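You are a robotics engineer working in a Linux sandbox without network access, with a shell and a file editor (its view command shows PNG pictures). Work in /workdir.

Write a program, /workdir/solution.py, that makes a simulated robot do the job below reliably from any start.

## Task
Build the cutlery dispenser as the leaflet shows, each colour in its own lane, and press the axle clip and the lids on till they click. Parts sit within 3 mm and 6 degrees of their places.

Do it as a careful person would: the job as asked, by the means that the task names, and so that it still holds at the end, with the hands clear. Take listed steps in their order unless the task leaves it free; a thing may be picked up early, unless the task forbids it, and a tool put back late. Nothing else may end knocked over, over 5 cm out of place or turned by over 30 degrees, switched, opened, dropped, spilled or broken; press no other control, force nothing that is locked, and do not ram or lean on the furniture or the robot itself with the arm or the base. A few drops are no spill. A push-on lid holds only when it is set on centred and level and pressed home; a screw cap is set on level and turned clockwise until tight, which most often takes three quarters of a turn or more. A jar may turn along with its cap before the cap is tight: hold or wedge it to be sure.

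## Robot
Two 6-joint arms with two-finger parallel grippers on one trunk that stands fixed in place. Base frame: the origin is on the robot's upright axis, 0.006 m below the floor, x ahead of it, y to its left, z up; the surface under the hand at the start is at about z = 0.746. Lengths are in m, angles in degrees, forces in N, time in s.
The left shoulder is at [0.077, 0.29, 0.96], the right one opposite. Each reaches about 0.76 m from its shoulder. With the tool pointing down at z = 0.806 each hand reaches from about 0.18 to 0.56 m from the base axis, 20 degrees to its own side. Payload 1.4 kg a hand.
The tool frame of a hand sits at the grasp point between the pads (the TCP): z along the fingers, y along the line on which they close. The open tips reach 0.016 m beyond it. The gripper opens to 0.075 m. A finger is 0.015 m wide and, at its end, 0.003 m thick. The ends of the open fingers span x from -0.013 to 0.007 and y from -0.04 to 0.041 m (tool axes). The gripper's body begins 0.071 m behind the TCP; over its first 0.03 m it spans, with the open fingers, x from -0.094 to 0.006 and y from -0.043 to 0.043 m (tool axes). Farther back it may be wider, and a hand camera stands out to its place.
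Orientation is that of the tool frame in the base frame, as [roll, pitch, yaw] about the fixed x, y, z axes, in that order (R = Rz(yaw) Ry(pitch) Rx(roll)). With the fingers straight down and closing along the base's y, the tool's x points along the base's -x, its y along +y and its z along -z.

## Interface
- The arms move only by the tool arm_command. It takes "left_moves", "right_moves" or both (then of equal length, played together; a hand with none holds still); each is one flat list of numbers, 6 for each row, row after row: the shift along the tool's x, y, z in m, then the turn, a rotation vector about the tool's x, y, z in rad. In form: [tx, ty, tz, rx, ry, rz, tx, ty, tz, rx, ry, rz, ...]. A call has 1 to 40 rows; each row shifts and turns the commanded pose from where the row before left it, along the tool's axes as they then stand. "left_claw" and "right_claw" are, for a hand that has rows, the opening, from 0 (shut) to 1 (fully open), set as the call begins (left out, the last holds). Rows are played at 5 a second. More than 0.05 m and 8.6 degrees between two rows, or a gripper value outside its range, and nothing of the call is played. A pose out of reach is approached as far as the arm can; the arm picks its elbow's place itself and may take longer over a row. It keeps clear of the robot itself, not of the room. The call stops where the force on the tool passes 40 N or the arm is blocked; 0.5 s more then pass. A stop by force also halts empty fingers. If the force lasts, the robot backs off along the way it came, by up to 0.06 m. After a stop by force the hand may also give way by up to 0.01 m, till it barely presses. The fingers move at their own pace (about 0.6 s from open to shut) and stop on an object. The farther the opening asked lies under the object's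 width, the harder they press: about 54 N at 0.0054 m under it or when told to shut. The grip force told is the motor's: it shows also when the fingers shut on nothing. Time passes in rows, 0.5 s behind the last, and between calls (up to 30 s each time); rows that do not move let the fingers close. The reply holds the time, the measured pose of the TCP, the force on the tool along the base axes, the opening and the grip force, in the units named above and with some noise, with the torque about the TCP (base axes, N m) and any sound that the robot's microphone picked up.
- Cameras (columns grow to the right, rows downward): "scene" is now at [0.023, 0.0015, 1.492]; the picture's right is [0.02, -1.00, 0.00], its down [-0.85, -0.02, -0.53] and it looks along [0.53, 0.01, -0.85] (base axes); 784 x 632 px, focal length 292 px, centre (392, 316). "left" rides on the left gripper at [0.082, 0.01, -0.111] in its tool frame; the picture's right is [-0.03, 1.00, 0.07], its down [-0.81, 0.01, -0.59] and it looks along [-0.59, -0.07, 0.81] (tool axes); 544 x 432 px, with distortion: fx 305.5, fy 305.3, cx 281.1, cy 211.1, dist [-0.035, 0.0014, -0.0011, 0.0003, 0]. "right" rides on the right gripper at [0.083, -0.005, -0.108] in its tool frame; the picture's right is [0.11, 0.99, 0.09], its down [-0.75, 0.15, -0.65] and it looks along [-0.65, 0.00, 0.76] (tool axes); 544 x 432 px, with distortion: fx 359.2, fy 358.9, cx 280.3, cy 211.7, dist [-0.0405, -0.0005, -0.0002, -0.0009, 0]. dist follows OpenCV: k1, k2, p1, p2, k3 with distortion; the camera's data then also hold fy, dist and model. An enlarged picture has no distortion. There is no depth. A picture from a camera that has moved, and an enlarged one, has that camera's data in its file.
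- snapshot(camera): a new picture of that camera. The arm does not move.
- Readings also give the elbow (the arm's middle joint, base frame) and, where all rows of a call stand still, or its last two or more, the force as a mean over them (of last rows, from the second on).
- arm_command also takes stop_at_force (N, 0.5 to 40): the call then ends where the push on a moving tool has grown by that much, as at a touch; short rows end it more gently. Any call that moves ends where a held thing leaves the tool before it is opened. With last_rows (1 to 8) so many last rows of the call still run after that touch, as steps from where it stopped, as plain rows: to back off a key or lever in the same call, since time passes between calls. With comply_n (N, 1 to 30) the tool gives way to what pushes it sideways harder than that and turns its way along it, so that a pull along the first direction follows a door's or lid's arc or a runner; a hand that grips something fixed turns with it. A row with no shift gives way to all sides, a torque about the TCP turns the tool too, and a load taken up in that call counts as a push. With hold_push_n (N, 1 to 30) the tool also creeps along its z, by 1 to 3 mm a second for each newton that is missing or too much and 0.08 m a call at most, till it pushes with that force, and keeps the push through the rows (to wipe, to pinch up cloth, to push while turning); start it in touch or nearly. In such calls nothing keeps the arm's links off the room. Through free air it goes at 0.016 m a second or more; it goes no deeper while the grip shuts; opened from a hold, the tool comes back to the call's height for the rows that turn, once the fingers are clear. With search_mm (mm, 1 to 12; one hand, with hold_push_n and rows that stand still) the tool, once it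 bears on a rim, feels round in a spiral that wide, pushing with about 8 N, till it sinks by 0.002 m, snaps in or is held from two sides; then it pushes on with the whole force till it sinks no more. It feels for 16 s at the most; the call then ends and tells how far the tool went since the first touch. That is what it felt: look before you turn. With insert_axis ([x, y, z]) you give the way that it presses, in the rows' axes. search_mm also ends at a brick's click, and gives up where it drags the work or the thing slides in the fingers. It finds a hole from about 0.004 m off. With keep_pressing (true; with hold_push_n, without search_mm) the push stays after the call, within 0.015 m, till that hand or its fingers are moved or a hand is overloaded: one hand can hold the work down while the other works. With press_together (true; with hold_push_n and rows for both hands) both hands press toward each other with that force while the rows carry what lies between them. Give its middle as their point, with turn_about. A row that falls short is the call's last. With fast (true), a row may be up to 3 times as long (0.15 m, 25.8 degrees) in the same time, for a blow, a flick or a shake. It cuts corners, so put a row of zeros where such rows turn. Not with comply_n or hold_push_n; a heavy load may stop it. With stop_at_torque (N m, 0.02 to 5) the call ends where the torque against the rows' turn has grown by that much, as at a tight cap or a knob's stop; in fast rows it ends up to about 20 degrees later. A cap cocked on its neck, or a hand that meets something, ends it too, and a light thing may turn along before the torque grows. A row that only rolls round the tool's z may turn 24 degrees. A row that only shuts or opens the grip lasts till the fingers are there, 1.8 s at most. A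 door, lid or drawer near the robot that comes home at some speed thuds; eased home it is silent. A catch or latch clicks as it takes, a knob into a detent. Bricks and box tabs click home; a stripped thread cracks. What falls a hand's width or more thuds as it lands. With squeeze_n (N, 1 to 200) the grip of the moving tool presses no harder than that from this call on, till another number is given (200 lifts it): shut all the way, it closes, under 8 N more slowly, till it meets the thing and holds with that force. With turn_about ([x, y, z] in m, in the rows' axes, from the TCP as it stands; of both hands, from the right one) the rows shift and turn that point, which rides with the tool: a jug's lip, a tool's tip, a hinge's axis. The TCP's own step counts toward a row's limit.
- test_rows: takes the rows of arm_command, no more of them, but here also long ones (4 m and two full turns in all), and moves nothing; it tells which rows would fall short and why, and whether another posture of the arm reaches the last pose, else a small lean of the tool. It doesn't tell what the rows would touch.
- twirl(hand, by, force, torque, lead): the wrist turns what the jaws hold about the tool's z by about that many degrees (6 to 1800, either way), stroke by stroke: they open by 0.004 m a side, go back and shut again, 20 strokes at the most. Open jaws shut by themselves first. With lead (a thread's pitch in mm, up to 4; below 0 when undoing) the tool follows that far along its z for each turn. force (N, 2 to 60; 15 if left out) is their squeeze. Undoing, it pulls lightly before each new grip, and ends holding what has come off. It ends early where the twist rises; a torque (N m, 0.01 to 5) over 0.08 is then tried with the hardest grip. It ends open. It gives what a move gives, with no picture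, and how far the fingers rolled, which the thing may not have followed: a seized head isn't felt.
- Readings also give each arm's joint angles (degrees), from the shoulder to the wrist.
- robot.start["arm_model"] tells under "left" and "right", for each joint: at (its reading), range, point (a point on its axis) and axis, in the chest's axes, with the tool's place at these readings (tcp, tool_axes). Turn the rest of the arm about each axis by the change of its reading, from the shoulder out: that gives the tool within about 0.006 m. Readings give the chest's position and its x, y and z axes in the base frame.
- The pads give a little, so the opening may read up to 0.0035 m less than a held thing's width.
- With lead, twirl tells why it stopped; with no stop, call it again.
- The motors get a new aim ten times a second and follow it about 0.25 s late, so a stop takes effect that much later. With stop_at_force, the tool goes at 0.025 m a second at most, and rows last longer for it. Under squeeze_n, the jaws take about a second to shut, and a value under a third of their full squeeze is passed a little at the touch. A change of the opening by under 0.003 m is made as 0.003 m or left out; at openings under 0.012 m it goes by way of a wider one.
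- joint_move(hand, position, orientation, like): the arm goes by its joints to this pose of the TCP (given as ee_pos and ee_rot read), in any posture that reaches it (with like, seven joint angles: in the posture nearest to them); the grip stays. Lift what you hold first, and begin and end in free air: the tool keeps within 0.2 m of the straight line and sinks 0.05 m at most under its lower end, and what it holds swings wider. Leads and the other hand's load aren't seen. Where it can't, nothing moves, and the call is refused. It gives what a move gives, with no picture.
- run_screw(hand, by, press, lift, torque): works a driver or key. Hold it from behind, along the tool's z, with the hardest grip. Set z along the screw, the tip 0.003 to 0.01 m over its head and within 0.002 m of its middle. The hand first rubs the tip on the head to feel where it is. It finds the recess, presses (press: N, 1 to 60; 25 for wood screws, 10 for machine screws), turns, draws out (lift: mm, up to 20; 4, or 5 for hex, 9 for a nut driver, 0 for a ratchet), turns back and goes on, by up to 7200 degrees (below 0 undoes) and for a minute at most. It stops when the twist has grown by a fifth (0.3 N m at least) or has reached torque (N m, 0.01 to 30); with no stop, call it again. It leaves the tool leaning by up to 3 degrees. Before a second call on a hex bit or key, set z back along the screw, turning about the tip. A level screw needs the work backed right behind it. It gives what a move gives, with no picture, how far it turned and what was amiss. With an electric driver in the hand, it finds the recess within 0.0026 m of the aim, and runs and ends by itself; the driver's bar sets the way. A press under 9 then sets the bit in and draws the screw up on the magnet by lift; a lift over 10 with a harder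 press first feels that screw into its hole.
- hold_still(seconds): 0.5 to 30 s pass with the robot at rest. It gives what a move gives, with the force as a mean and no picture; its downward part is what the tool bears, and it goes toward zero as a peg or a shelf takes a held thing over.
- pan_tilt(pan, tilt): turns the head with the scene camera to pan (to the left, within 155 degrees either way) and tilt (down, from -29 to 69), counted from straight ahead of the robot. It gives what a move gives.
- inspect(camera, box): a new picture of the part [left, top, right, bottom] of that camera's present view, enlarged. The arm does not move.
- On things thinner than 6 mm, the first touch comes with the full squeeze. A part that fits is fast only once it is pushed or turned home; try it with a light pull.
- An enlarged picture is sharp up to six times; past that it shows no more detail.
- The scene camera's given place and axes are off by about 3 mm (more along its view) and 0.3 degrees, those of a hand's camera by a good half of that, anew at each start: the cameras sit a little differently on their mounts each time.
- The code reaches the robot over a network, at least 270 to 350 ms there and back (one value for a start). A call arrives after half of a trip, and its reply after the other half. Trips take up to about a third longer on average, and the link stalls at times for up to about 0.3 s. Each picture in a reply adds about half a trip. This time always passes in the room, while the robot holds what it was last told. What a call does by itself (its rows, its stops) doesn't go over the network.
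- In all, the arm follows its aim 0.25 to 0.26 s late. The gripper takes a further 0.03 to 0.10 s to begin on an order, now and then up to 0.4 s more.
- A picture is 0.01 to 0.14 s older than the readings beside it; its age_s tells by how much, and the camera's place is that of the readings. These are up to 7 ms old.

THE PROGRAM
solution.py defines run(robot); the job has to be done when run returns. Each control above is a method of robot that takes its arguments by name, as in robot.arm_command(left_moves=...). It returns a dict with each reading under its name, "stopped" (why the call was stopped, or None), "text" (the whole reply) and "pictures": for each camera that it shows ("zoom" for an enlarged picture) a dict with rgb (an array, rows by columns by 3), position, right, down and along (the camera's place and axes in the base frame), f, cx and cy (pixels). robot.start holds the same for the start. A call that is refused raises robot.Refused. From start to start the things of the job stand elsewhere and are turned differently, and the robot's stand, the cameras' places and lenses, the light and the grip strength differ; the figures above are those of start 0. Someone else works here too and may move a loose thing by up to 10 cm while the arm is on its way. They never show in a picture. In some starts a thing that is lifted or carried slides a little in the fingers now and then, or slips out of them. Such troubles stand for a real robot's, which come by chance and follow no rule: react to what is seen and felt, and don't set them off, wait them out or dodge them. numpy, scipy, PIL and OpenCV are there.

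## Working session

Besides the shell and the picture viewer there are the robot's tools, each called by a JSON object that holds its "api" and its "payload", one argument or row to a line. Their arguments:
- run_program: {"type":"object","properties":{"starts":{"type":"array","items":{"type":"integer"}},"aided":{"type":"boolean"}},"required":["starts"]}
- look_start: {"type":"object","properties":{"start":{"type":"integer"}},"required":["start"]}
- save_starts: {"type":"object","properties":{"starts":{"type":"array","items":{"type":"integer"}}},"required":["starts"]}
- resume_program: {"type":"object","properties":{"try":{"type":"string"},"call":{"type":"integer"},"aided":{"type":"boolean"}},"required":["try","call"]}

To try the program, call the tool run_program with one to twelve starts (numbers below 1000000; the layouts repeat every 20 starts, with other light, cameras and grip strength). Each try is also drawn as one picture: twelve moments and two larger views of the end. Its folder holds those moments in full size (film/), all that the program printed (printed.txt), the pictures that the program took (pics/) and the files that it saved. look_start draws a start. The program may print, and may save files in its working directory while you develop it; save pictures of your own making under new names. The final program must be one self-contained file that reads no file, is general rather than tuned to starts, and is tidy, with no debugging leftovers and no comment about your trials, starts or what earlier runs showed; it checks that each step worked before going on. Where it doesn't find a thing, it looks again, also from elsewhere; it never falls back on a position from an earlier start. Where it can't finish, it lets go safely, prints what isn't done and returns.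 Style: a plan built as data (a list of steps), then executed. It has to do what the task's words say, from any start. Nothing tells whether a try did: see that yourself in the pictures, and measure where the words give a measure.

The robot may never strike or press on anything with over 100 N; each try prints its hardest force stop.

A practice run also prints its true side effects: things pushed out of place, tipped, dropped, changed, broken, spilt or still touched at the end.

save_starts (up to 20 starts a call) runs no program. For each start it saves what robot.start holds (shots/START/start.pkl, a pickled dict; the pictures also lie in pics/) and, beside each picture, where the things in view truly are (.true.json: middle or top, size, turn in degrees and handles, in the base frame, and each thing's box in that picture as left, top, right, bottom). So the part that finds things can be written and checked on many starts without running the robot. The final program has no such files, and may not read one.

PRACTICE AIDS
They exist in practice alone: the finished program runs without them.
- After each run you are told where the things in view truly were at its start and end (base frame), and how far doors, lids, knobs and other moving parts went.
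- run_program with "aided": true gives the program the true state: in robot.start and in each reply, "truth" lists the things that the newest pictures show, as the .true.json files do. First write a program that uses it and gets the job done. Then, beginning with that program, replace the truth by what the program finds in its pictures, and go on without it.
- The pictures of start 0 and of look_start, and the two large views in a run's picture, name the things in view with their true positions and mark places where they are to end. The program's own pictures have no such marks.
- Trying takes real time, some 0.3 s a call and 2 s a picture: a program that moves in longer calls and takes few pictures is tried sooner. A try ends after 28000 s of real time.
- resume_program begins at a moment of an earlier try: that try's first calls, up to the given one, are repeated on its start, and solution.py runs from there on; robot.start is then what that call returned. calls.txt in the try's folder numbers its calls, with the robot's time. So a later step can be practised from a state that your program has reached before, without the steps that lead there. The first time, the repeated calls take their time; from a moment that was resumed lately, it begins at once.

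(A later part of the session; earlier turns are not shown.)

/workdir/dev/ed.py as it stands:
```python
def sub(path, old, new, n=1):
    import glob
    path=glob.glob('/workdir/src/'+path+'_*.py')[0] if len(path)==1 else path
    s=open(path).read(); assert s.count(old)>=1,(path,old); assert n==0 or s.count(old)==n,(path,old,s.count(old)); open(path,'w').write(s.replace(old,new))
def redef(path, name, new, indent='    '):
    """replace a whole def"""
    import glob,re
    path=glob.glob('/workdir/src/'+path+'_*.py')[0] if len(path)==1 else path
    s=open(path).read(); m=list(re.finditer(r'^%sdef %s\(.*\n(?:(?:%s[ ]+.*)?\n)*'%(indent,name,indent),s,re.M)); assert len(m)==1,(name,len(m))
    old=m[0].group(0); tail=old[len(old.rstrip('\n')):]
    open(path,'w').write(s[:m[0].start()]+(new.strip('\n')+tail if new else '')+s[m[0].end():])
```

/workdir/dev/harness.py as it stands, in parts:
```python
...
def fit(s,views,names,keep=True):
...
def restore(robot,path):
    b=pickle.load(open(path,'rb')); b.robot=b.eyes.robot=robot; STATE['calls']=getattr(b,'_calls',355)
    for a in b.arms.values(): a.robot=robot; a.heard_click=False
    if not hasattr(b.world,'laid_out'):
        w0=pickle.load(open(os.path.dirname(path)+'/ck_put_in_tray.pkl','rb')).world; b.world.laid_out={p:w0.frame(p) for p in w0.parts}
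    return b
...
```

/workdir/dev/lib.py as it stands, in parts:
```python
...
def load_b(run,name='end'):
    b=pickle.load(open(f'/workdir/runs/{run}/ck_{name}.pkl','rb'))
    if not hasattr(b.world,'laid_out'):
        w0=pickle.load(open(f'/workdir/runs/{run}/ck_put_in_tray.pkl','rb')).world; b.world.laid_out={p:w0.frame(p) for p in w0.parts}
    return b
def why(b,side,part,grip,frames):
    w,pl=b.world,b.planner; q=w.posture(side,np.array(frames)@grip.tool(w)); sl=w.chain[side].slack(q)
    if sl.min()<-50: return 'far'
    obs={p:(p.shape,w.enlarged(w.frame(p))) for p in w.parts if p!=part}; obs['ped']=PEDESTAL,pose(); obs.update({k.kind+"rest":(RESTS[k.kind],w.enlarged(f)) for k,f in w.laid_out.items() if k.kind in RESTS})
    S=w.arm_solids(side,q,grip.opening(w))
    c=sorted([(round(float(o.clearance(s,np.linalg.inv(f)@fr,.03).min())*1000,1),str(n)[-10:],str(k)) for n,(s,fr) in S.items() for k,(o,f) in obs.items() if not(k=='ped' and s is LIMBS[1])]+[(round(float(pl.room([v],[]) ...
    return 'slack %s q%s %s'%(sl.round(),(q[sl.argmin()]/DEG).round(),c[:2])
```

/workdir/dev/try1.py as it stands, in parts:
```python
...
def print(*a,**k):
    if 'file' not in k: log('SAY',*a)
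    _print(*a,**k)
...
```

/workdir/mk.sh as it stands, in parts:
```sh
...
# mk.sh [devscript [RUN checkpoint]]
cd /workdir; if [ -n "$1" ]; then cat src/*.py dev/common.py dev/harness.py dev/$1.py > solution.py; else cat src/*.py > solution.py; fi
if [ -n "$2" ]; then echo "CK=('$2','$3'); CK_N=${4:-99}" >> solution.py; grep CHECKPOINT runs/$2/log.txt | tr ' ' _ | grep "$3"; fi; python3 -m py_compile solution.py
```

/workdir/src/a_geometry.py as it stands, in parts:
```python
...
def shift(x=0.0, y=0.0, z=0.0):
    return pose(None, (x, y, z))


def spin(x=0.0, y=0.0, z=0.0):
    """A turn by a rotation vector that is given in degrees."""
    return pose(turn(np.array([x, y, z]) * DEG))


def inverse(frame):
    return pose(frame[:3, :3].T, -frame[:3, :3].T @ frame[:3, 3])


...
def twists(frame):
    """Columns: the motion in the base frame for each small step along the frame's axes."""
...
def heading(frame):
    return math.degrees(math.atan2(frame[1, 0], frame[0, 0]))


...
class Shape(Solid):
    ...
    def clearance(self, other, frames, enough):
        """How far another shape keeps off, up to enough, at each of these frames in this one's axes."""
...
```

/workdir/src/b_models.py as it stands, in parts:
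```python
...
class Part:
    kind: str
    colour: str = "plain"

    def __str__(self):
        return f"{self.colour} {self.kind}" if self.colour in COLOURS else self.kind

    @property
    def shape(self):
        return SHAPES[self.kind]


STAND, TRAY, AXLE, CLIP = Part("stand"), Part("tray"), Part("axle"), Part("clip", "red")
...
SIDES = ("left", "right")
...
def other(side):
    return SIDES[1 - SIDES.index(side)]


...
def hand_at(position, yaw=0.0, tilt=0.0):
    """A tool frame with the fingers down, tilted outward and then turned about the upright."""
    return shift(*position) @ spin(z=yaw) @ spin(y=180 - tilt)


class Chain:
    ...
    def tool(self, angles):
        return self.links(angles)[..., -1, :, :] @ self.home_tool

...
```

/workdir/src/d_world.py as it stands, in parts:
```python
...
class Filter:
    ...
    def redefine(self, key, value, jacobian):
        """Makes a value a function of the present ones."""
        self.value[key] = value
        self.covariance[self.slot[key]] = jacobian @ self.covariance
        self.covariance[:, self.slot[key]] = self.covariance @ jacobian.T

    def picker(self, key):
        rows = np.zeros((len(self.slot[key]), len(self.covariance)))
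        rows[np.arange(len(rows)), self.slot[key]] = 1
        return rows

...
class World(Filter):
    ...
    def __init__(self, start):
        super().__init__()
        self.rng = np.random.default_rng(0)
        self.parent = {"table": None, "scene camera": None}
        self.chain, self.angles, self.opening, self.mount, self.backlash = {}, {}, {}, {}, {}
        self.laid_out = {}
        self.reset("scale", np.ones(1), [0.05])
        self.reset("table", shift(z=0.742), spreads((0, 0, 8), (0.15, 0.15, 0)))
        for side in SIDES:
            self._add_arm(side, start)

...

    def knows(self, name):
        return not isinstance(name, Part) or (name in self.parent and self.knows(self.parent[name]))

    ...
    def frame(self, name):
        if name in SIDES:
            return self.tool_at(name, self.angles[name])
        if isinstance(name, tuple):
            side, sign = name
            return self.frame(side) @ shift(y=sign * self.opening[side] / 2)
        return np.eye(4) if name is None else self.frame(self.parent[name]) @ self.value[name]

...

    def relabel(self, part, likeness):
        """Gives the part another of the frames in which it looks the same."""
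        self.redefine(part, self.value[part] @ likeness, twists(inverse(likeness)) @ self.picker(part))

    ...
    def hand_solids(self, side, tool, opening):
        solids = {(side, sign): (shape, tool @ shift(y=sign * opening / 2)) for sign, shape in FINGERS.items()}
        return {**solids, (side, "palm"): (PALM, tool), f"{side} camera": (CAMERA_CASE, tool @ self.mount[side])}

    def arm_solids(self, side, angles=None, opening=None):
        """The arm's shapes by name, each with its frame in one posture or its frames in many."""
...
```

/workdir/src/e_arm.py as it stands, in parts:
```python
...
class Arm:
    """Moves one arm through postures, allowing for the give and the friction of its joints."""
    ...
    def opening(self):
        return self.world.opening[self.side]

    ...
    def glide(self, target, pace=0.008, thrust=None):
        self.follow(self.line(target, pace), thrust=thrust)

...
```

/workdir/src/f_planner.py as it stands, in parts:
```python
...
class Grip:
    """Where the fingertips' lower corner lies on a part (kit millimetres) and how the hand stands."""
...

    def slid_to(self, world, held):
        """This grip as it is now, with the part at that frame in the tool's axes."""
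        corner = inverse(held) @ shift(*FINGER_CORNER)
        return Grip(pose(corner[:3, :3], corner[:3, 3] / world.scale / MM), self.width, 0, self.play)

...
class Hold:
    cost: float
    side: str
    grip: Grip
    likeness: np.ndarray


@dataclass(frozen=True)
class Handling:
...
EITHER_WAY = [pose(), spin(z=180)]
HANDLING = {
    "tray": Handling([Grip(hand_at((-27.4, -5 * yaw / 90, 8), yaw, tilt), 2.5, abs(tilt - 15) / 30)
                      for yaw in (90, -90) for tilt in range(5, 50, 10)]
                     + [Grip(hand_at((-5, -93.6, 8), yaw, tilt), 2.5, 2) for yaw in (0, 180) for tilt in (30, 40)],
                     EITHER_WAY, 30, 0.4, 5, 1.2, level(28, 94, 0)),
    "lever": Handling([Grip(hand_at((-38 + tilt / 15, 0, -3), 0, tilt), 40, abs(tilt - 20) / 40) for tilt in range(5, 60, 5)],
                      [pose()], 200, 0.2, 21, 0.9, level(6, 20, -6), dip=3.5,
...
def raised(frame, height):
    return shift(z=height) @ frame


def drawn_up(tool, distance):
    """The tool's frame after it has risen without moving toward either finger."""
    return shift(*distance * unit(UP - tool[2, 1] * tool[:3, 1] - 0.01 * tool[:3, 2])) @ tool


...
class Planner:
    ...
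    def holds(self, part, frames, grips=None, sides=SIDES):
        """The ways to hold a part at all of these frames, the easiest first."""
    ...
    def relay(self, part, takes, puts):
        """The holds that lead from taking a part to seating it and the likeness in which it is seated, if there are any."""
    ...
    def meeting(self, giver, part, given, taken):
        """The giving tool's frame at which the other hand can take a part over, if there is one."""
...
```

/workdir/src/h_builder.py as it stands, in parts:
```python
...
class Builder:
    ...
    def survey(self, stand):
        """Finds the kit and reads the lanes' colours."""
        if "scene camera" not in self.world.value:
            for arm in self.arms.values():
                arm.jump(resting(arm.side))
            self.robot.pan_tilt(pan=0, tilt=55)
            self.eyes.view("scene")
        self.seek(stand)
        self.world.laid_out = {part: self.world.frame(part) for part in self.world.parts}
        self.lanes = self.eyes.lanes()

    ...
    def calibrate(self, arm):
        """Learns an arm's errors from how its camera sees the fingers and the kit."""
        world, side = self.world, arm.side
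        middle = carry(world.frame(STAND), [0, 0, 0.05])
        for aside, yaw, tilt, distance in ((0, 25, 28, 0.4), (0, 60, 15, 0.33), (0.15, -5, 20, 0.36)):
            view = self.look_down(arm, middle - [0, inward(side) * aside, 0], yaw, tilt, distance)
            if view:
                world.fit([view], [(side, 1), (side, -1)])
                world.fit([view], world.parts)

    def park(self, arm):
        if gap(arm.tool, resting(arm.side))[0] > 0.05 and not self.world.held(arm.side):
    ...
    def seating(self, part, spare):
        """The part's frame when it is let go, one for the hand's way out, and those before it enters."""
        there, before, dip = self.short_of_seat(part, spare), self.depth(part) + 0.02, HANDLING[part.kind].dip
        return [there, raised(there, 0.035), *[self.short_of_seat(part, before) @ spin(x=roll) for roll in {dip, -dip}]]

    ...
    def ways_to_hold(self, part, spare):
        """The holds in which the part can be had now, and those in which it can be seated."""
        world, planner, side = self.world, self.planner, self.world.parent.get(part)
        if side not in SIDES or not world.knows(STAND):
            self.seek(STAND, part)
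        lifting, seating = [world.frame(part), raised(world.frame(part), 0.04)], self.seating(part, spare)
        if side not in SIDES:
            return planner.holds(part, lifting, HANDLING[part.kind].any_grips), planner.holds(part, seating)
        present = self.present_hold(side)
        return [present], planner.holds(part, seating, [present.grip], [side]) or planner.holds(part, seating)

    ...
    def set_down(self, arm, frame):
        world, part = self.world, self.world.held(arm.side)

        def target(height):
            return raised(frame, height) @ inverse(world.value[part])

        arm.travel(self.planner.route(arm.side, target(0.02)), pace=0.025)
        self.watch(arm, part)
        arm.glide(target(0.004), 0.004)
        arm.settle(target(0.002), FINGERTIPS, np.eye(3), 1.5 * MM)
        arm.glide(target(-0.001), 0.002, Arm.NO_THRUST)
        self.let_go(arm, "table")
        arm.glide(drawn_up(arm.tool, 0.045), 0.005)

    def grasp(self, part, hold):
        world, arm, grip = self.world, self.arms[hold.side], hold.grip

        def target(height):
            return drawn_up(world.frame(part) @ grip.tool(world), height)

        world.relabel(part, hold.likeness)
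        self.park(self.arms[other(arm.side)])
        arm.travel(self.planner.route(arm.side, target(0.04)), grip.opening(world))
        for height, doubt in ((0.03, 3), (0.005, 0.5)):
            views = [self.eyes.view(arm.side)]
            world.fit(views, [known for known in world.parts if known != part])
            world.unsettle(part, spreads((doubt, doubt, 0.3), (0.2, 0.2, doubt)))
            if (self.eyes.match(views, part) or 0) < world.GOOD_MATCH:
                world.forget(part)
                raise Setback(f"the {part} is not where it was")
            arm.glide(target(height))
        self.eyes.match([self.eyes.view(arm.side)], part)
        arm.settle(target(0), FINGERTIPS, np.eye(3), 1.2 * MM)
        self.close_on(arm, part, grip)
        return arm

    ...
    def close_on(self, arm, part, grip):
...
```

{"api": "run_program", "payload": {
  "starts": [20,29,33,24,35,34],
  "aided": true
}}

```text
start 20: the program ran to its end; ended at 1343 s after 683 calls; force stops 0; side effects: none; picture: runs/027_start20/film.png
truly, at the start (base frame, m): dispenser stand middle [0.579, -0.052, 0.784], turned -93.0 degrees; catch tray middle [0.344, -0.275, 0.765], turned 91.0 degrees; green lever middle [0.366, 0.265, 0.772], turned -90.0 degrees; green magazine middle [0.535, 0.403, 0.808], turned 76.0 degrees; orange lever middle [0.382, 0.351, 0.772], turned -120.0 degrees; orange magazine middle [0.533, 0.329, 0.808], turned -97.0 degrees; blue lever middle [0.39, 0.439, 0.772], turned -97.0 degrees; blue magazine middle [0.519, 0.236, 0.808], turned 73.0 degrees; lever axle middle [0.406, -0.303, 0.771], turned 0.0 degrees; green magazine lid middle [0.529, -0.303, 0.762], turned -98.0 degrees; orange magazine lid middle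 [0.522, -0.218, 0.762], turned -91.0 degrees; blue magazine lid middle [0.511, -0.371, 0.762], turned -95.0 degrees; axle clip middle [0.328, -0.403, 0.775], turned 96.0 degrees; axle board middle [0.467, -0.303, 0.759], turned -90.0 degrees; magazine board middle [0.483, 0.328, 0.755], turned -101.0 degrees
truly, at the end (base frame, m): dispenser stand middle [0.579, -0.052, 0.784], turned -93.0 degrees; catch tray middle [0.472, -0.055, 0.764], turned 87.0 degrees; green lever middle [0.511, 0.005, 0.817], turned -93.0 degrees; green magazine middle [0.635, -0.001, 0.853], turned 87.0 degrees; orange lever middle [0.507, -0.057, 0.817], turned -93.0 degrees; orange magazine middle [0.632, -0.064, 0.853], turned -93.0 degrees; blue lever middle [0.504, -0.121, 0.817], turned -93.0 degrees; blue magazine middle [0.628, -0.128, 0.853], turned 87.0 degrees; lever axle middle [0.524, -0.058, 0.808], turned -3.0 degrees; green magazine lid middle [0.635, -0.001, 0.906], turned -93.0 degrees; orange magazine lid middle [0.632, -0.064, 0.906], turned -93.0 degrees; blue magazine lid middle [0.628, -0.128, 0.906], turned -93.0 degrees; axle clip middle [0.529, 0.046, 0.821], turned -95.0 degrees; magazine board middle [0.491, 0.333, 0.755], turned -102.0 degrees; axle board middle [0.467, -0.303, 0.759], turned -90.0 degrees
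snap on the clip: the clip did not click
press on the blue lid: the right arm was stopped: stopped in row 7 (right hand): the held thing left the tool; the commanded pose is now the measured one
The dispenser is built.

start 29: the program ran to its end; ended at 777 s after 394 calls; force stops 0; side effects: dispenser clip is still touched; picture: runs/027_start29/film.png
truly, at the start (base frame, m): dispenser stand middle [0.576, 0.054, 0.791], turned -100.0 degrees; catch tray middle [0.36, -0.279, 0.77], turned 102.0 degrees; green lever middle [0.424, 0.333, 0.776], turned -94.0 degrees; green magazine middle [0.578, 0.418, 0.817], turned -99.0 degrees; orange lever middle [0.419, 0.262, 0.776], turned -72.0 degrees; orange magazine middle [0.567, 0.249, 0.817], turned 94.0 degrees; blue lever middle [0.408, 0.409, 0.776], turned -93.0 degrees; blue magazine middle [0.581, 0.333, 0.817], turned 89.0 degrees; lever axle middle [0.435, -0.291, 0.776], turned -170.0 degrees; green magazine lid middle [0.539, -0.18, 0.766], turned 96.0 degrees; orange magazine lid middle [0.577, -0.359, 0.766], turned 99.0 degrees; blue magazine lid middle [0.565, -0.28, 0.766], turned 95.0 degrees; axle clip middle [0.387, -0.415, 0.78], turned -80.0 degrees; axle board middle [0.502, -0.279, 0.763], turned -80.0 degrees; magazine board middle [0.52, 0.334, 0.757], turned -91.0 degrees
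truly, at the end (base frame, m): dispenser stand middle [0.576, 0.054, 0.791], turned -100.0 degrees; catch tray middle [0.454, 0.064, 0.768], turned -100.0 degrees; green lever middle [0.507, 0.128, 0.828], turned -100.0 degrees; green magazine middle [0.578, 0.418, 0.817], turned -99.0 degrees; orange lever middle [0.496, 0.058, 0.828], turned -100.0 degrees; orange magazine middle [0.567, 0.249, 0.817], turned 94.0 degrees; blue lever middle [0.483, -0.012, 0.828], turned -100.0 degrees; blue magazine middle [0.581, 0.333, 0.817], turned 89.0 degrees; lever axle middle [0.513, 0.055, 0.818], turned 170.0 degrees; green magazine lid middle [0.539, -0.18, 0.766], turned 96.0 degrees; orange magazine lid middle [0.577, -0.359, 0.766], turned 99.0 degrees; blue magazine lid middle [0.565, -0.279, 0.766], turned 95.0 degrees; axle clip middle [0.533, 0.172, 0.874], turned -100.0 degrees; magazine board middle [0.52, 0.334, 0.757], turned -91.0 degrees; cutlery dispenser leaflet middle [0.923, -0.033, 0.881], turned -79.0 degrees; axle board middle [0.502, -0.279, 0.763], turned -80.0 degrees
snap on the clip: the clip did not click
snap on the clip: no clear way for the left arm
snap on the clip: no clear way for the left arm
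snap on the clip: no clear way for the left arm
snap on the clip: no clear way for the left arm
snap on the clip: no clear way for the left arm
unload the left arm: no clear way for the left arm
unload the left arm: no clear way for the left arm
unload the left arm: no clear way for the left arm
unload the left arm: no clear way for the left arm
unload the left arm: no clear way for the left arm
unload the left arm: no clear way for the left arm
Not done: snap on the clip; put in the blue magazine; put in the orange magazine; put in the green magazine; press on the green lid; press on the orange lid; press on the blue lid; confirm the tray; unload the left arm

start 33: the program ran to its end; ended at 629 s after 322 calls; force stops 0; side effects: none; picture: runs/027_start33/film.png
truly, at the start (base frame, m): dispenser stand middle [0.606, 0.053, 0.78], turned -92.0 degrees; catch tray middle [0.344, -0.208, 0.76], turned 91.0 degrees; green lever middle [0.389, 0.321, 0.765], turned -111.0 degrees; green magazine middle [0.541, 0.229, 0.804], turned -100.0 degrees; orange lever middle [0.377, 0.246, 0.765], turned -111.0 degrees; orange magazine middle [0.562, 0.295, 0.804], turned -108.0 degrees; blue lever middle [0.43, 0.4, 0.765], turned -89.0 degrees; blue magazine middle [0.571, 0.394, 0.804], turned -98.0 degrees; lever axle middle [0.41, -0.236, 0.766], turned -179.0 degrees; green magazine lid middle [0.549, -0.151, 0.757], turned 89.0 degrees; orange magazine lid middle [0.547, -0.327, 0.757], turned 84.0 degrees; blue magazine lid middle [0.545, -0.225, 0.757], turned 89.0 degrees; axle clip middle [0.33, -0.344, 0.77], turned 93.0 degrees; axle board middle [0.475, -0.235, 0.754], turned -89.0 degrees; magazine board middle [0.506,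 0.319, 0.748], turned -99.0 degrees
truly, at the end (base frame, m): dispenser stand middle [0.606, 0.053, 0.78], turned -92.0 degrees; catch tray middle [0.49, 0.048, 0.759], turned 88.0 degrees; green lever middle [0.532, 0.113, 0.815], turned -92.0 degrees; green magazine middle [0.544, 0.226, 0.804], turned -99.0 degrees; orange lever middle [0.53, 0.046, 0.815], turned -91.0 degrees; orange magazine middle [0.564, 0.293, 0.804], turned -107.0 degrees; blue lever middle [0.527, -0.021, 0.815], turned -92.0 degrees; blue magazine middle [0.571, 0.391, 0.804], turned -97.0 degrees; lever axle middle [0.547, 0.046, 0.806], turned 178.0 degrees; green magazine lid middle [0.549, -0.151, 0.757], turned 88.0 degrees; orange magazine lid middle [0.547, -0.327, 0.757], turned 83.0 degrees; blue magazine lid middle [0.545, -0.225, 0.757], turned 89.0 degrees; axle clip middle [0.323, -0.092, 0.748], turned -74.0 degrees; magazine board middle [0.508, 0.314, 0.748], turned -98.0 degrees
snap on the clip: there is no room to set the clip down
snap on the clip: there is no room to set the clip down
snap on the clip: there is no room to set the clip down
snap on the clip: there is no room to set the clip down
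snap on the clip: there is no room to set the clip down
snap on the clip: there is no room to set the clip down
Not done: snap on the clip; put in the blue magazine; put in the orange magazine; put in the green magazine; press on the green lid; press on the orange lid; press on the blue lid; confirm the tray

start 24: the program ran to its end; ended at 1318 s after 664 calls; force stops 0; side effects: none; picture: runs/027_start24/film.png
truly, at the start (base frame, m): dispenser stand middle [0.625, -0.034, 0.778], turned -96.0 degrees; catch tray middle [0.337, -0.259, 0.76], turned 88.0 degrees; green lever middle [0.434, 0.347, 0.765], turned -100.0 degrees; green magazine middle [0.606, 0.308, 0.801], turned 79.0 degrees; orange lever middle [0.422, 0.243, 0.765], turned -127.0 degrees; orange magazine middle [0.583, 0.244, 0.801], turned 87.0 degrees; blue lever middle [0.411, 0.175, 0.765], turned -89.0 degrees; blue magazine middle [0.577, 0.17, 0.801], turned 83.0 degrees; lever axle middle [0.398, -0.288, 0.765], turned 178.0 degrees; green magazine lid middle [0.521, -0.218, 0.757], turned 89.0 degrees; orange magazine lid middle [0.507, -0.299, 0.757], turned 83.0 degrees; blue magazine lid middle [0.524, -0.375, 0.757], turned 85.0 degrees; axle clip middle [0.33, -0.365, 0.769], turned 91.0 degrees; axle board middle [0.458, -0.29, 0.754], turned -92.0 degrees; magazine board middle [0.528, 0.244, 0.749], turned -101.0 degrees
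truly, at the end (base frame, m): dispenser stand middle [0.625, -0.034, 0.778], turned -96.0 degrees; catch tray middle [0.519, -0.031, 0.759], turned 84.0 degrees; green lever middle [0.561, 0.027, 0.811], turned -96.0 degrees; green magazine middle [0.683, 0.013, 0.847], turned 84.0 degrees; orange lever middle [0.554, -0.035, 0.811], turned -96.0 degrees; orange magazine middle [0.677, -0.049, 0.847], turned 84.0 degrees; blue lever middle [0.547, -0.097, 0.811], turned -96.0 degrees; blue magazine middle [0.669, -0.111, 0.847], turned 84.0 degrees; lever axle middle [0.57, -0.036, 0.802], turned 174.0 degrees; green magazine lid middle [0.683, 0.013, 0.899], turned -96.0 degrees; orange magazine lid middle [0.677, -0.049, 0.899], turned 84.0 degrees; blue magazine lid middle [0.669, -0.111, 0.899], turned 84.0 degrees; axle clip middle [0.581, 0.066, 0.815], turned 88.0 degrees; axle board middle [0.458, -0.29, 0.754], turned -92.0 degrees
put in the orange magazine: the left arm was stopped: out of reach
put in the orange magazine: the orange magazine is not in its place
The dispenser is built.

start 35: the program ran to its end; ended at 344 s after 177 calls; force stops 0; side effects: none; picture: runs/027_start35/film.png
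truly, at the start (base frame, m): dispenser stand middle [0.608, -0.041, 0.789], turned -86.0 degrees; catch tray middle [0.402, -0.328, 0.769], turned 92.0 degrees; green lever middle [0.462, 0.439, 0.774], turned -102.0 degrees; green magazine middle [0.571, 0.292, 0.812], turned 73.0 degrees; orange lever middle [0.426, 0.355, 0.774], turned -98.0 degrees; orange magazine middle [0.598, 0.36, 0.812], turned 82.0 degrees; blue lever middle [0.403, 0.269, 0.774], turned -95.0 degrees; blue magazine middle [0.554, 0.195, 0.812], turned 68.0 degrees; lever axle middle [0.468, -0.354, 0.775], turned -178.0 degrees; green magazine lid middle [0.581, -0.276, 0.766], turned 93.0 degrees; orange magazine lid middle [0.589, -0.431, 0.766], turned 81.0 degrees; blue magazine lid middle [0.58, -0.354, 0.766], turned 90.0 degrees; axle clip middle [0.399, -0.462, 0.779], turned 95.0 degrees; magazine board middle [0.531, 0.302, 0.758], turned -109.0 degrees; axle board middle [0.531, -0.351, 0.763], turned -88.0 degrees
truly, at the end (base frame, m): dispenser stand middle [0.608, -0.041, 0.789], turned -86.0 degrees; catch tray middle [0.494, -0.059, 0.768], turned 94.0 degrees; green lever middle [0.529, 0.01, 0.823], turned -86.0 degrees; green magazine middle [0.572, 0.293, 0.812], turned 73.0 degrees; orange lever middle [0.534, -0.057, 0.823], turned -86.0 degrees; orange magazine middle [0.6, 0.36, 0.812], turned 81.0 degrees; blue lever middle [0.404, 0.27, 0.774], turned -96.0 degrees; blue magazine middle [0.555, 0.196, 0.812], turned 68.0 degrees; lever axle middle [0.468, -0.354, 0.775], turned -178.0 degrees; green magazine lid middle [0.581, -0.276, 0.766], turned 93.0 degrees; orange magazine lid middle [0.589, -0.431, 0.766], turned 81.0 degrees; blue magazine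 lid middle [0.58, -0.354, 0.766], turned 90.0 degrees; axle clip middle [0.399, -0.462, 0.779], turned 95.0 degrees; axle board middle [0.531, -0.351, 0.763], turned -88.0 degrees; magazine board middle [0.532, 0.303, 0.758], turned -110.0 degrees
truly, parts that move: brown carton left bottom flap turns from 90 (shut) to 0 (open) degrees: 0 at the start, 0 to 0 on the way, 0 at the end; brown carton back bottom flap turns from 90 (shut) to 0 (open) degrees: 0 at the start, 0 to 0 on the way, 0 at the end; brown carton back wall turns from 90 (shut) to 0 (open) degrees: 178 at the start, 178 to 178 on the way, 178 at the end
put in the blue lever: there is no room to set the blue lever down
put in the blue lever: there is no room to set the blue lever down
put in the blue lever: there is no room to set the blue lever down
put in the blue lever: there is no room to set the blue lever down
put in the blue lever: there is no room to set the blue lever down
put in the blue lever: there is no room to set the blue lever down
Not done: put in the blue lever; confirm the tray; confirm the green lever; confirm the orange lever; confirm the blue lever; thread the axle; snap on the clip; put in the blue magazine; put in the orange magazine; put in the green magazine; press on the green lid; press on the orange lid; press on the blue lid; confirm the tray

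start 34: the program ran to its end; ended at 1228 s after 660 calls; force stops 0; side effects: none; picture: runs/027_start34/film.png
truly, at the start (base frame, m): dispenser stand middle [0.528, -0.128, 0.788], turned -99.0 degrees; catch tray middle [0.375, -0.356, 0.767], turned 78.0 degrees; green lever middle [0.391, 0.256, 0.772], turned -112.0 degrees; green magazine middle [0.541, 0.177, 0.814], turned 82.0 degrees; orange lever middle [0.393, 0.184, 0.772], turned -107.0 degrees; orange magazine middle [0.55, 0.087, 0.814], turned -91.0 degrees; blue lever middle [0.387, 0.098, 0.772], turned -89.0 degrees; blue magazine middle [0.538, 0.253, 0.814], turned 73.0 degrees; lever axle middle [0.426, -0.392, 0.774], turned 171.0 degrees; green magazine lid middle [0.549, -0.42, 0.764], turned -101.0 degrees; orange magazine lid middle [0.587, -0.312, 0.764], turned 82.0 degrees; blue magazine lid middle [0.54, -0.512, 0.764], turned 80.0 degrees; axle clip middle [0.356, -0.474, 0.778], turned 71.0 degrees; magazine board middle [0.493, 0.192, 0.754], turned -92.0 degrees; axle board middle [0.494, -0.402, 0.761], turned -99.0 degrees
truly, at the end (base frame, m): dispenser stand middle [0.528, -0.128, 0.788], turned -100.0 degrees; catch tray middle [0.406, -0.118, 0.766], turned -100.0 degrees; green lever middle [0.459, -0.055, 0.825], turned -100.0 degrees; green magazine middle [0.598, -0.078, 0.866], turned 81.0 degrees; orange lever middle [0.447, -0.124, 0.825], turned -99.0 degrees; orange magazine middle [0.586, -0.148, 0.866], turned -100.0 degrees; blue lever middle [0.435, -0.195, 0.825], turned -100.0 degrees; blue magazine middle [0.574, -0.218, 0.866], turned -100.0 degrees; lever axle middle [0.465, -0.127, 0.816], turned 170.0 degrees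; green magazine lid middle [0.598, -0.078, 0.926], turned -99.0 degrees; orange magazine lid middle [0.588, -0.312, 0.764], turned 82.0 degrees; blue magazine lid middle [0.54, -0.512, 0.764], turned 80.0 degrees; axle clip middle [0.485, -0.011, 0.83], turned 80.0 degrees; axle board middle [0.494, -0.402, 0.761], turned -99.0 degrees
put in the green magazine: the green magazine is not in its place
press on the orange lid: no grip serves for the orange lid
press on the orange lid: no grip serves for the orange lid
press on the orange lid: no grip serves for the orange lid
press on the orange lid: no grip serves for the orange lid
press on the orange lid: no grip serves for the orange lid
press on the orange lid: no grip serves for the orange lid
Not done: press on the orange lid; press on the blue lid; confirm the tray
```

```bash
cd /workdir; ./st 027
```

```text
== 027_start20
 79 tray; 138 lev; 209 lev; 290 lev; 387 axle; 530 clip; 624 ! the clip did not click; 679 mag; 772 mag; 884 mag; 980 lid;1086 lid;1188 lid;1222 TEXT ['stopped in row 7 (right hand): the held thing left the tool; the commanded pose is now the measure;1223 ! the right arm was stopped: stopped in row 7 (right hand): the held thing left the tool; the commanded p;1341 SAY The dispenser is built.;1341 end;
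== 027_start24
 77 tray; 143 lev; 249 lev; 323 lev; 419 axle; 561 clip; 680 mag; 761 TEXT ["left hand out of reach, approached as far as the arm can: row 1 (row 1: the arm can't take that po; 764 mag; 772 TEXT ['left hand out of reach, approached as far as the arm can: row 30 (row 30: joint 4 at its end (1 is; 773 ! the left arm was stopped: out of reach; 840 ! the orange magazine is not in its place; 917 mag; 984 lid;1025 HO;1120 lid;1223 lid;1316 SAY The dispenser is built.;1316 end;
== 027_start29
 76 tray; 152 lev; 248 lev; 328 lev; 418 axle; 582 clip; 720 ! the clip did not click; 724 ! no clear way for the left arm; 728 ! no clear way for the left arm; 732 ! no clear way for the left arm; 736 ! no clear way for the left arm; 740 ! no clear way for the left arm; 744 ! no clear way for the left arm; 748 ! no clear way for the left arm; 753 ! no clear way for the left arm; 757 ! no clear way for the left arm; 761 ! no clear way for the left arm; 765 ! no clear way for the left arm; 776 ! snap on the clip; put in the blue magazine; put in the orange magazine; put in the green magazine; pres; 776 end;
== 027_start33
 71 tray; 130 lev; 217 lev; 309 lev; 409 axle; 546 clip; 600 ! there is no room to set the clip down; 600 ! there is no room to set the clip down; 600 ! there is no room to set the clip down; 600 ! there is no room to set the clip down; 600 ! there is no room to set the clip down; 600 ! there is no room to set the clip down; 600 ! snap on the clip; put in the blue magazine; put in the orange magazine; put in the green magazine; pres; 600 end;
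== 027_start34
 79 tray; 146 lev; 228 lev; 338 lev; 437 axle; 556 clip; 654 mag; 690 HO; 835 mag; 925 mag;1040 ! the green magazine is not in its place;1112 lid;1214 lid;1221 ! no grip serves for the lid;1221 ! no grip serves for the lid;1221 ! no grip serves for the lid;1221 ! no grip serves for the lid;1221 ! no grip serves for the lid;1221 ! no grip serves for the lid;1221 ! press on the orange lid; press on the blue lid; confirm the tray;1221 end;
== 027_start35
 69 tray; 132 lev; 232 lev; 319 lev; 334 ! there is no room to set the blue lever down; 334 ! there is no room to set the blue lever down; 334 ! there is no room to set the blue lever down; 334 ! there is no room to set the blue lever down; 334 ! there is no room to set the blue lever down; 334 ! there is no room to set the blue lever down; 334 ! put in the blue lever; confirm the tray; confirm the green lever; confirm the orange lever; confirm the; 334 end;
```

```bash
cd /workdir && cat >> dev/lib.py <<'E'
def nm(h): return '%s%.0f/%.0f%s%s(%.1f)'%(h.side[0],h.grip.corner[0,3],math.degrees(math.acos(-h.grip.corner[2,2])),'m' if h.grip.cost==6 else '','+' if h.likeness[0,0]>0 else '-',h.cost)
def ways(b,p,n=14):
    w,pl=b.world,b.planner; fr=[w.frame(p),raised(w.frame(p),.04)]
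    takes=pl.holds(p,fr,HANDLING[p.kind].any_grips); puts=pl.holds(p,b.seating(p,0))
    print(p,w.frame(p)[:3,3],round(heading(w.frame(p))),w.frame(p)[2,:3]); print(' takes',len(takes),*map(nm,takes[:n])); print(' puts',len(puts),*map(nm,puts[:n])); return takes,puts
E
cat > tmp/a.py <<'E'
exec(open('dev/lib.py').read())
b=load_b('027_start35'); p=Part('lever','blue'); T,P=ways(b,p,30); w=b.world
for g in HANDLING['lever'].grips[-3:]: print(why(b,'left',p,g,[w.frame(p)]),why(b,'left',p,g,b.seating(p,0))[:50])
b=load_b('027_start34'); p=Part('lid','orange'); T,P=ways(b,p); w=b.world
for g in HANDLING['lid'].grips[2::12]:
  for l in EITHER_WAY: print(why(b,'right',p,g,[w.frame(p)@l])[:200])
b=load_b('027_start33'); p=CLIP; T,P=ways(b,p); w=b.world
E
python3 tmp/a.py;  ./lg 027_start33 570 600 'settled' | head -32 | cut -c1-110
```

```text
blue lever [0.42 0.27 0.76] -5 [0.02 0.   1.  ]
 takes 12 l-37/20+(0.0) l-36/25+(0.1) l-36/30+(0.1) l-36/35+(0.2) l-35/40+(0.3) l-35/45+(0.3) l-37/15+(0.3) l-35/50+(0.4) l-37/10+(1.9) l-42/20m+(3.0) l-39/40m+(3.0) l-1/40m+(4.7)
 puts 11 r-36/25+(0.1) r-36/30+(0.1) r-37/20+(0.2) r-36/35+(0.2) r-35/40+(0.3) r-35/45+(0.3) r-35/50+(0.4) r-34/55+(0.4) r-37/15+(1.3) l-34/55+(2.4) r-37/10+(6.0)
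slack [15.] q[  6.  16. 160. -44.  91.   0.] [(6.2, "left', -1)", 'table'), (6.3, "'left', 1)", 'table')] far
slack [11.] q[  6.  19. 164. -57.  91.   0.] [(6.2, "left', -1)", 'table'), (6.3, "'left', 1)", 'table')] slack [24. 19.  1. 27.] q[ 52.  73.  21.  51. 132.
slack [7.] q[  6.  26. 168. -72.  91.   0.] [(1.5, 'eft camera', 'table'), (6.2, "left', -1)", 'table')] slack [34. 30. 22. 36.] q[ 53.  64.  42.  35. 136.
orange lid [ 0.58 -0.32  0.75] -8 [-0.01  0.01  1.  ]
 takes 0
 puts 41 r-30/40+(0.6) r-30/45+(0.6) r-30/35+(0.7) r-30/50+(0.7) r-30/55+(0.7) r-50/35+(0.7) r-50/40+(0.8) r-50/45+(0.8) r-50/50+(0.8) r-70/30+(0.8) r-50/55+(0.9) r-70/35+(0.9) r-50/30+(0.9) r-70/40+(0.9)
slack [74.] q[-1. 44. 95. 10. 93.  7.] [(-6.8, "right', 1)", 'stand'), (-1.6, "', 'palm')", 'stand')]
far
slack [73.] q[ -0.  40. 102.   7.  93.   7.] [(-7.4, "right', 1)", 'stand'), (-1.2, "', 'palm')", 'stand')]
far
slack [66.] q[  0.  36. 109.   4.  93.   7.] [(-6.3, "right', 1)", 'stand'), (-0.8, "', 'palm')", 'stand')]
far
clip [ 0.33 -0.11  0.75] -161 [-0.    0.99 -0.17]
 takes 9 l-0/85m-(3.0) r0/85m-(3.0) r0/90m-(3.0) r0/95m-(3.0) l-0/90m-(3.1) r-0/95m-(3.4) l-0/95m-(3.8) r-0/90m-(4.3) r-0/85m-(5.3)
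 puts 12 l-0/25+(0.3) l0/30+(0.4) l0/35+(0.4) l1/40+(0.5) l2/45+(0.6) l-1/20+(0.7) l2/50+(1.4) l-2/15+(2.2) l2/55+(2.5) l0/30-(4.5) l0/20-(6.9) l0/0+(8.5)
 571 fingers (0, 200) 0.0056 59.1
 571 lift right
 572 mv r 1 T0 F [0 1 -2] [-203.6 -510.3 -41.3 -0.5 -0.3 4.8]
 574 mv r 2 T0 F [-1 0 -3] [-204.5 -510 -29.6 -0.4 -0.2 4.8]
 576 mv r 3 T0 F [0 0 -1] [-205 -510 -8.7 -0.4 -0.1 4.8]
 576 set_down right [344 -147 750]
 582 mv r 24 F [-2 -1 1] [-198.4 -311.3 -25.4 0 0.3 -57.3]
 582 fit #127 stand 0.74 (s0.82/95 r0.59/16) d0.1 a0.0, tray 0.83
 582 fit #127 clip 0.81 (s0.87/56 r0.73/46) d1.3 a0.4
 582 fit #127 clip 0.81 (s0.87/58 r0.73/46) d2.6 a0.5
 582 watch [-198.3 -309.9 -25 0.3 0 -57.4] sd [0.7 0.5 1.3 0.6 0.5 0.7]
 586 mv r 4 F [1 0 2] [-197 -311.5 -40.2 0.3 -0.2 -57.1]
 588 mv r 2 F [0 0 1] [-195.3 -311 -41 0.6 -0.5 -57.1]
 589 mv r 2 F [0 1 1] [-197.6 -311.8 -43.9 0.1 0 -57.4]
 591 mv r 1 T0 F [0 0 2] [-197.7 -311.7 -44.7 0.1 0 -57.4]
 591 let_go right table
 592 fingers (np.float64(0.017932963965125382),) 0.0174 0.0
 596 mv r 10 F [1 0 -1] 
 596 take_stock
 600 mv r 15 F [0 0 -1] 
 600 fit #129 clip 0.01 (s0.01/30) d0.0 a0.0
 600 fit #129 clip 0.01 (s0.01/30) d0.0 a0.0
 600 SAY snap on the clip: there is no room to set the clip down
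 600 recover
 600 withdraw left
 600 withdraw right
 600 snap_on clip
 600 fetch clip
 600 take_stock
 600 SAY snap on the clip: there is no room to set the clip down
 600 recover
 600 withdraw left
```

```bash
cd /workdir && python3 - <<'E'
exec(open('dev/ed.py').read())
sub('h','''        self.world.laid_out = {part: self.world.frame(part) for part in self.world.parts}
''','')
sub('h','''                world.fit([view], world.parts)
''','''                world.fit([view], world.parts)
        world.first_places = {part: world.value[part] for part in world.parts}
''')
sub('d','self.laid_out = {}','self.first_places = {}')
sub('d','''    def knows(self, name):''','''    @property
    def laid_out(self):
        return {part: self.frame("table") @ place for part, place in self.first_places.items()}

    def knows(self, name):''')
sub('h','''        arm.glide(target(-0.001), 0.002, Arm.NO_THRUST)
''','''        for height in (-0.001, -0.003, -0.005):
            if arm.tool[2, 3] < target(height + 0.0036)[2, 3] or height == -0.001:
                arm.glide(target(height), 0.002, Arm.NO_THRUST)
'''.replace('''            if arm.tool[2, 3] < target(height + 0.0036)[2, 3] or height == -0.001:
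                arm.glide(target(height), 0.002, Arm.NO_THRUST)
''','''            arm.glide(target(height), 0.002, Arm.NO_THRUST)
            if arm.tool[2, 3] > target(height + 0.002)[2, 3]:
                break
'''))
sub('f','''Handling([Grip(hand_at((-38 + tilt / 15, 0, -3), 0, tilt), 40, abs(tilt - 20) / 40) for tilt in range(5, 60, 5)],''',
'''Handling([Grip(hand_at((-38 + tilt / 15, 0, z), 0, tilt), 40, abs(tilt - 20) / 40 + (z > 0))
                       for z in (-3, 2) for tilt in range(5, 60, 5)],''')
sub('f','''    likeness: np.ndarray

''','''    likeness: np.ndarray
    skew: float = 0.0

''')
sub('f','''    def slid_to(self, world, held):''','''    def swing(self, world, skew):
        """How the part moves when fingers that come askew by that angle close on it."""
        pivot = shift(*self.tool(world)[:3, 3])
        return pivot @ spin(z=skew) @ inverse(pivot)

    def slid_to(self, world, held):''')
redef('f','holds','''
    def holds(self, part, frames, grips=None, sides=SIDES, skew=0.0):
        """The ways to hold a part at all of these frames, the easiest first."""
        world, handling, holds = self.world, HANDLING[part.kind], []
        for side in sides:
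            obstacles = self.obstacles(side, [part, *world.arm_solids(other(side))])
            for likeness, grip in itertools.product(handling.likenesses, grips or handling.grips):
                strain = self.strain(side, part, grip, np.array(frames) @ likeness @ grip.swing(world, skew), obstacles)
                if strain < math.inf:
                    holds.append(Hold(strain + grip.cost / 2 + abs(skew) / 4, side, grip, likeness, skew))
        return sorted(holds, key=lambda hold: hold.cost)

    def takes(self, part):
        """The ways to take a lying part. Where room is short, the hand may come askew."""
        frame, takes = self.world.frame(part), []
        for skew in (0, 7, -7, 14, -14):
            if sum(take.cost < 3 for take in takes) < 3 and (not skew or frame[2, 2] > 0.9):
                takes += self.holds(part, [frame, raised(frame, 0.04)], HANDLING[part.kind].any_grips, skew=skew)
        return sorted(takes, key=lambda take: take.cost)
''')
sub('h','''        lifting, seating = [world.frame(part), raised(world.frame(part), 0.04)], self.seating(part, spare)
        if side not in SIDES:
            return planner.holds(part, lifting, HANDLING[part.kind].any_grips), planner.holds(part, seating)
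''','''        seating = self.seating(part, spare)
        if side not in SIDES:
            return planner.takes(part), planner.holds(part, seating)
''')
sub('h','''            return drawn_up(world.frame(part) @ grip.tool(world), height)''','''            return drawn_up(world.frame(part) @ grip.swing(world, hold.skew) @ grip.tool(world), height)''')
sub('h','''        self.close_on(arm, part, grip)
        return arm''','''        world.relabel(part, grip.swing(world, hold.skew))
        self.close_on(arm, part, grip)
        return arm''')
sub('d','''    def relabel(self, part, likeness):
        """Gives the part another of the frames in which it looks the same."""
        self.redefine(part, self.value[part] @ likeness, twists(inverse(likeness)) @ self.picker(part))''','''    def reframe(self, part, change):
        """Moves a part's frame, as to another one in which it looks the same."""
        self.redefine(part, self.value[part] @ change, twists(inverse(change)) @ self.picker(part))''')
sub('h','relabel','reframe',0)
for f in ('dev/lib.py','dev/harness.py'):
    sub(f,"hasattr(b.world,'laid_out')","hasattr(b.world,'first_places')"); sub(f,"b.world.laid_out={p:w0.frame(p)","b.world.first_places={p:w0.value[p]")
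E
cat > tmp/a.py <<'E'
exec(open('dev/lib.py').read())
b=load_b('027_start35'); p=Part('lever','blue'); T,P=ways(b,p,8); w=b.world; pl=b.planner
r=pl.relay(p,T,P); print(r and list(map(nm,r[0])))
b=load_b('027_start34'); p=Part('lid','orange'); T=b.planner.takes(p); print([(nm(t),t.skew) for t in T[:8]])
b=load_b('027_start33'); p=CLIP; T,P=ways(b,p,0); w=b.world; pl=b.planner
for t in T:
  if t.side=='right':
   for l in EITHER_WAY:
    o=[]
    for h in (P[0],P[4]):
      g=h.grip; a,c=t.grip.tool(w),l@g.tool(w)
      cl=min((round(1e3*s.clearance(s2,(inverse(f)@f2)[None],.03)[0],1),str(n2)[-7:],str(n)[-7:]) for n2,(s2,f2) in w.hand_solids('left',c,g.opening(w)).items() for n,(s,f) in w.hand_solids('right',a,.0218).items())
      o.append((*cl,pl.meeting('right',p,a,c) is not None))
    print(nm(t),t.grip.corner[:3,0],o)
E
python3 tmp/a.py | sed 's/np.float64//g'
```

```text
blue lever [0.42 0.27 0.76] -5 [0.02 0.   1.  ]
 takes 22 l-37/20+(0.0) l-36/25+(0.1) l-36/30+(0.1) l-36/35+(0.2) l-35/40+(0.3) l-35/45+(0.3) l-37/15+(0.3) l-35/50+(0.4)
 puts 22 r-36/25+(0.1) r-36/30+(0.1) r-37/20+(0.2) r-36/35+(0.2) r-35/40+(0.3) r-35/45+(0.3) r-35/50+(0.4) r-34/55+(0.4)
['l-34/55+(3.2)']
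[('r-30/50+(8.5)', 14)]
clip [ 0.33 -0.11  0.75] -161 [-0.    0.99 -0.17]
 takes 9
 puts 12
r0/85m-(3.0) [-0.   -0.09 -1.  ] [((0.6), "t', -1)", "t', -1)", True), ((0.2), "t', -1)", "ht', 1)", True)]
r0/85m-(3.0) [-0.   -0.09 -1.  ] [((0.6), "ft', 1)", "ht', 1)", True), ((0.2), "ft', 1)", "t', -1)", True)]
r0/90m-(3.0) [ 0.  0. -1.] [((0.6), "t', -1)", "t', -1)", True), ((0.6), "t', -1)", "ht', 1)", True)]
r0/90m-(3.0) [ 0.  0. -1.] [((0.6), "ft', 1)", "ht', 1)", True), ((0.6), "ft', 1)", "t', -1)", True)]
r0/95m-(3.0) [ 0.    0.09 -1.  ] [((1.7), "t', -1)", "t', -1)", True), ((2.4), "t', -1)", "ht', 1)", True)]
r0/95m-(3.0) [ 0.    0.09 -1.  ] [((1.7), "ft', 1)", "ht', 1)", True), ((2.4), "ft', 1)", "t', -1)", True)]
r-0/95m-(3.4) [-0.   -0.09  1.  ] [((5.3), "t', -1)", "ht', 1)", False), ((6.2), "t', -1)", "ht', 1)", False)]
r-0/95m-(3.4) [-0.   -0.09  1.  ] [((5.3), "ft', 1)", "t', -1)", False), ((6.2), "ft', 1)", "t', -1)", False)]
r-0/90m-(4.3) [-0. -0.  1.] [((5.3), "t', -1)", "ht', 1)", False), ((5.8), "t', -1)", "ht', 1)", False)]
r-0/90m-(4.3) [-0. -0.  1.] [((5.3), "ft', 1)", "t', -1)", False), ((5.8), "ft', 1)", "t', -1)", False)]
r-0/85m-(5.3) [-0.    0.09  1.  ] [((5.1), "t', -1)", "ht', 1)", False), ((5.4), "t', -1)", "ht', 1)", False)]
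r-0/85m-(5.3) [-0.    0.09  1.  ] [((5.1), "ft', 1)", "t', -1)", False), ((5.4), "ft', 1)", "t', -1)", False)]
```

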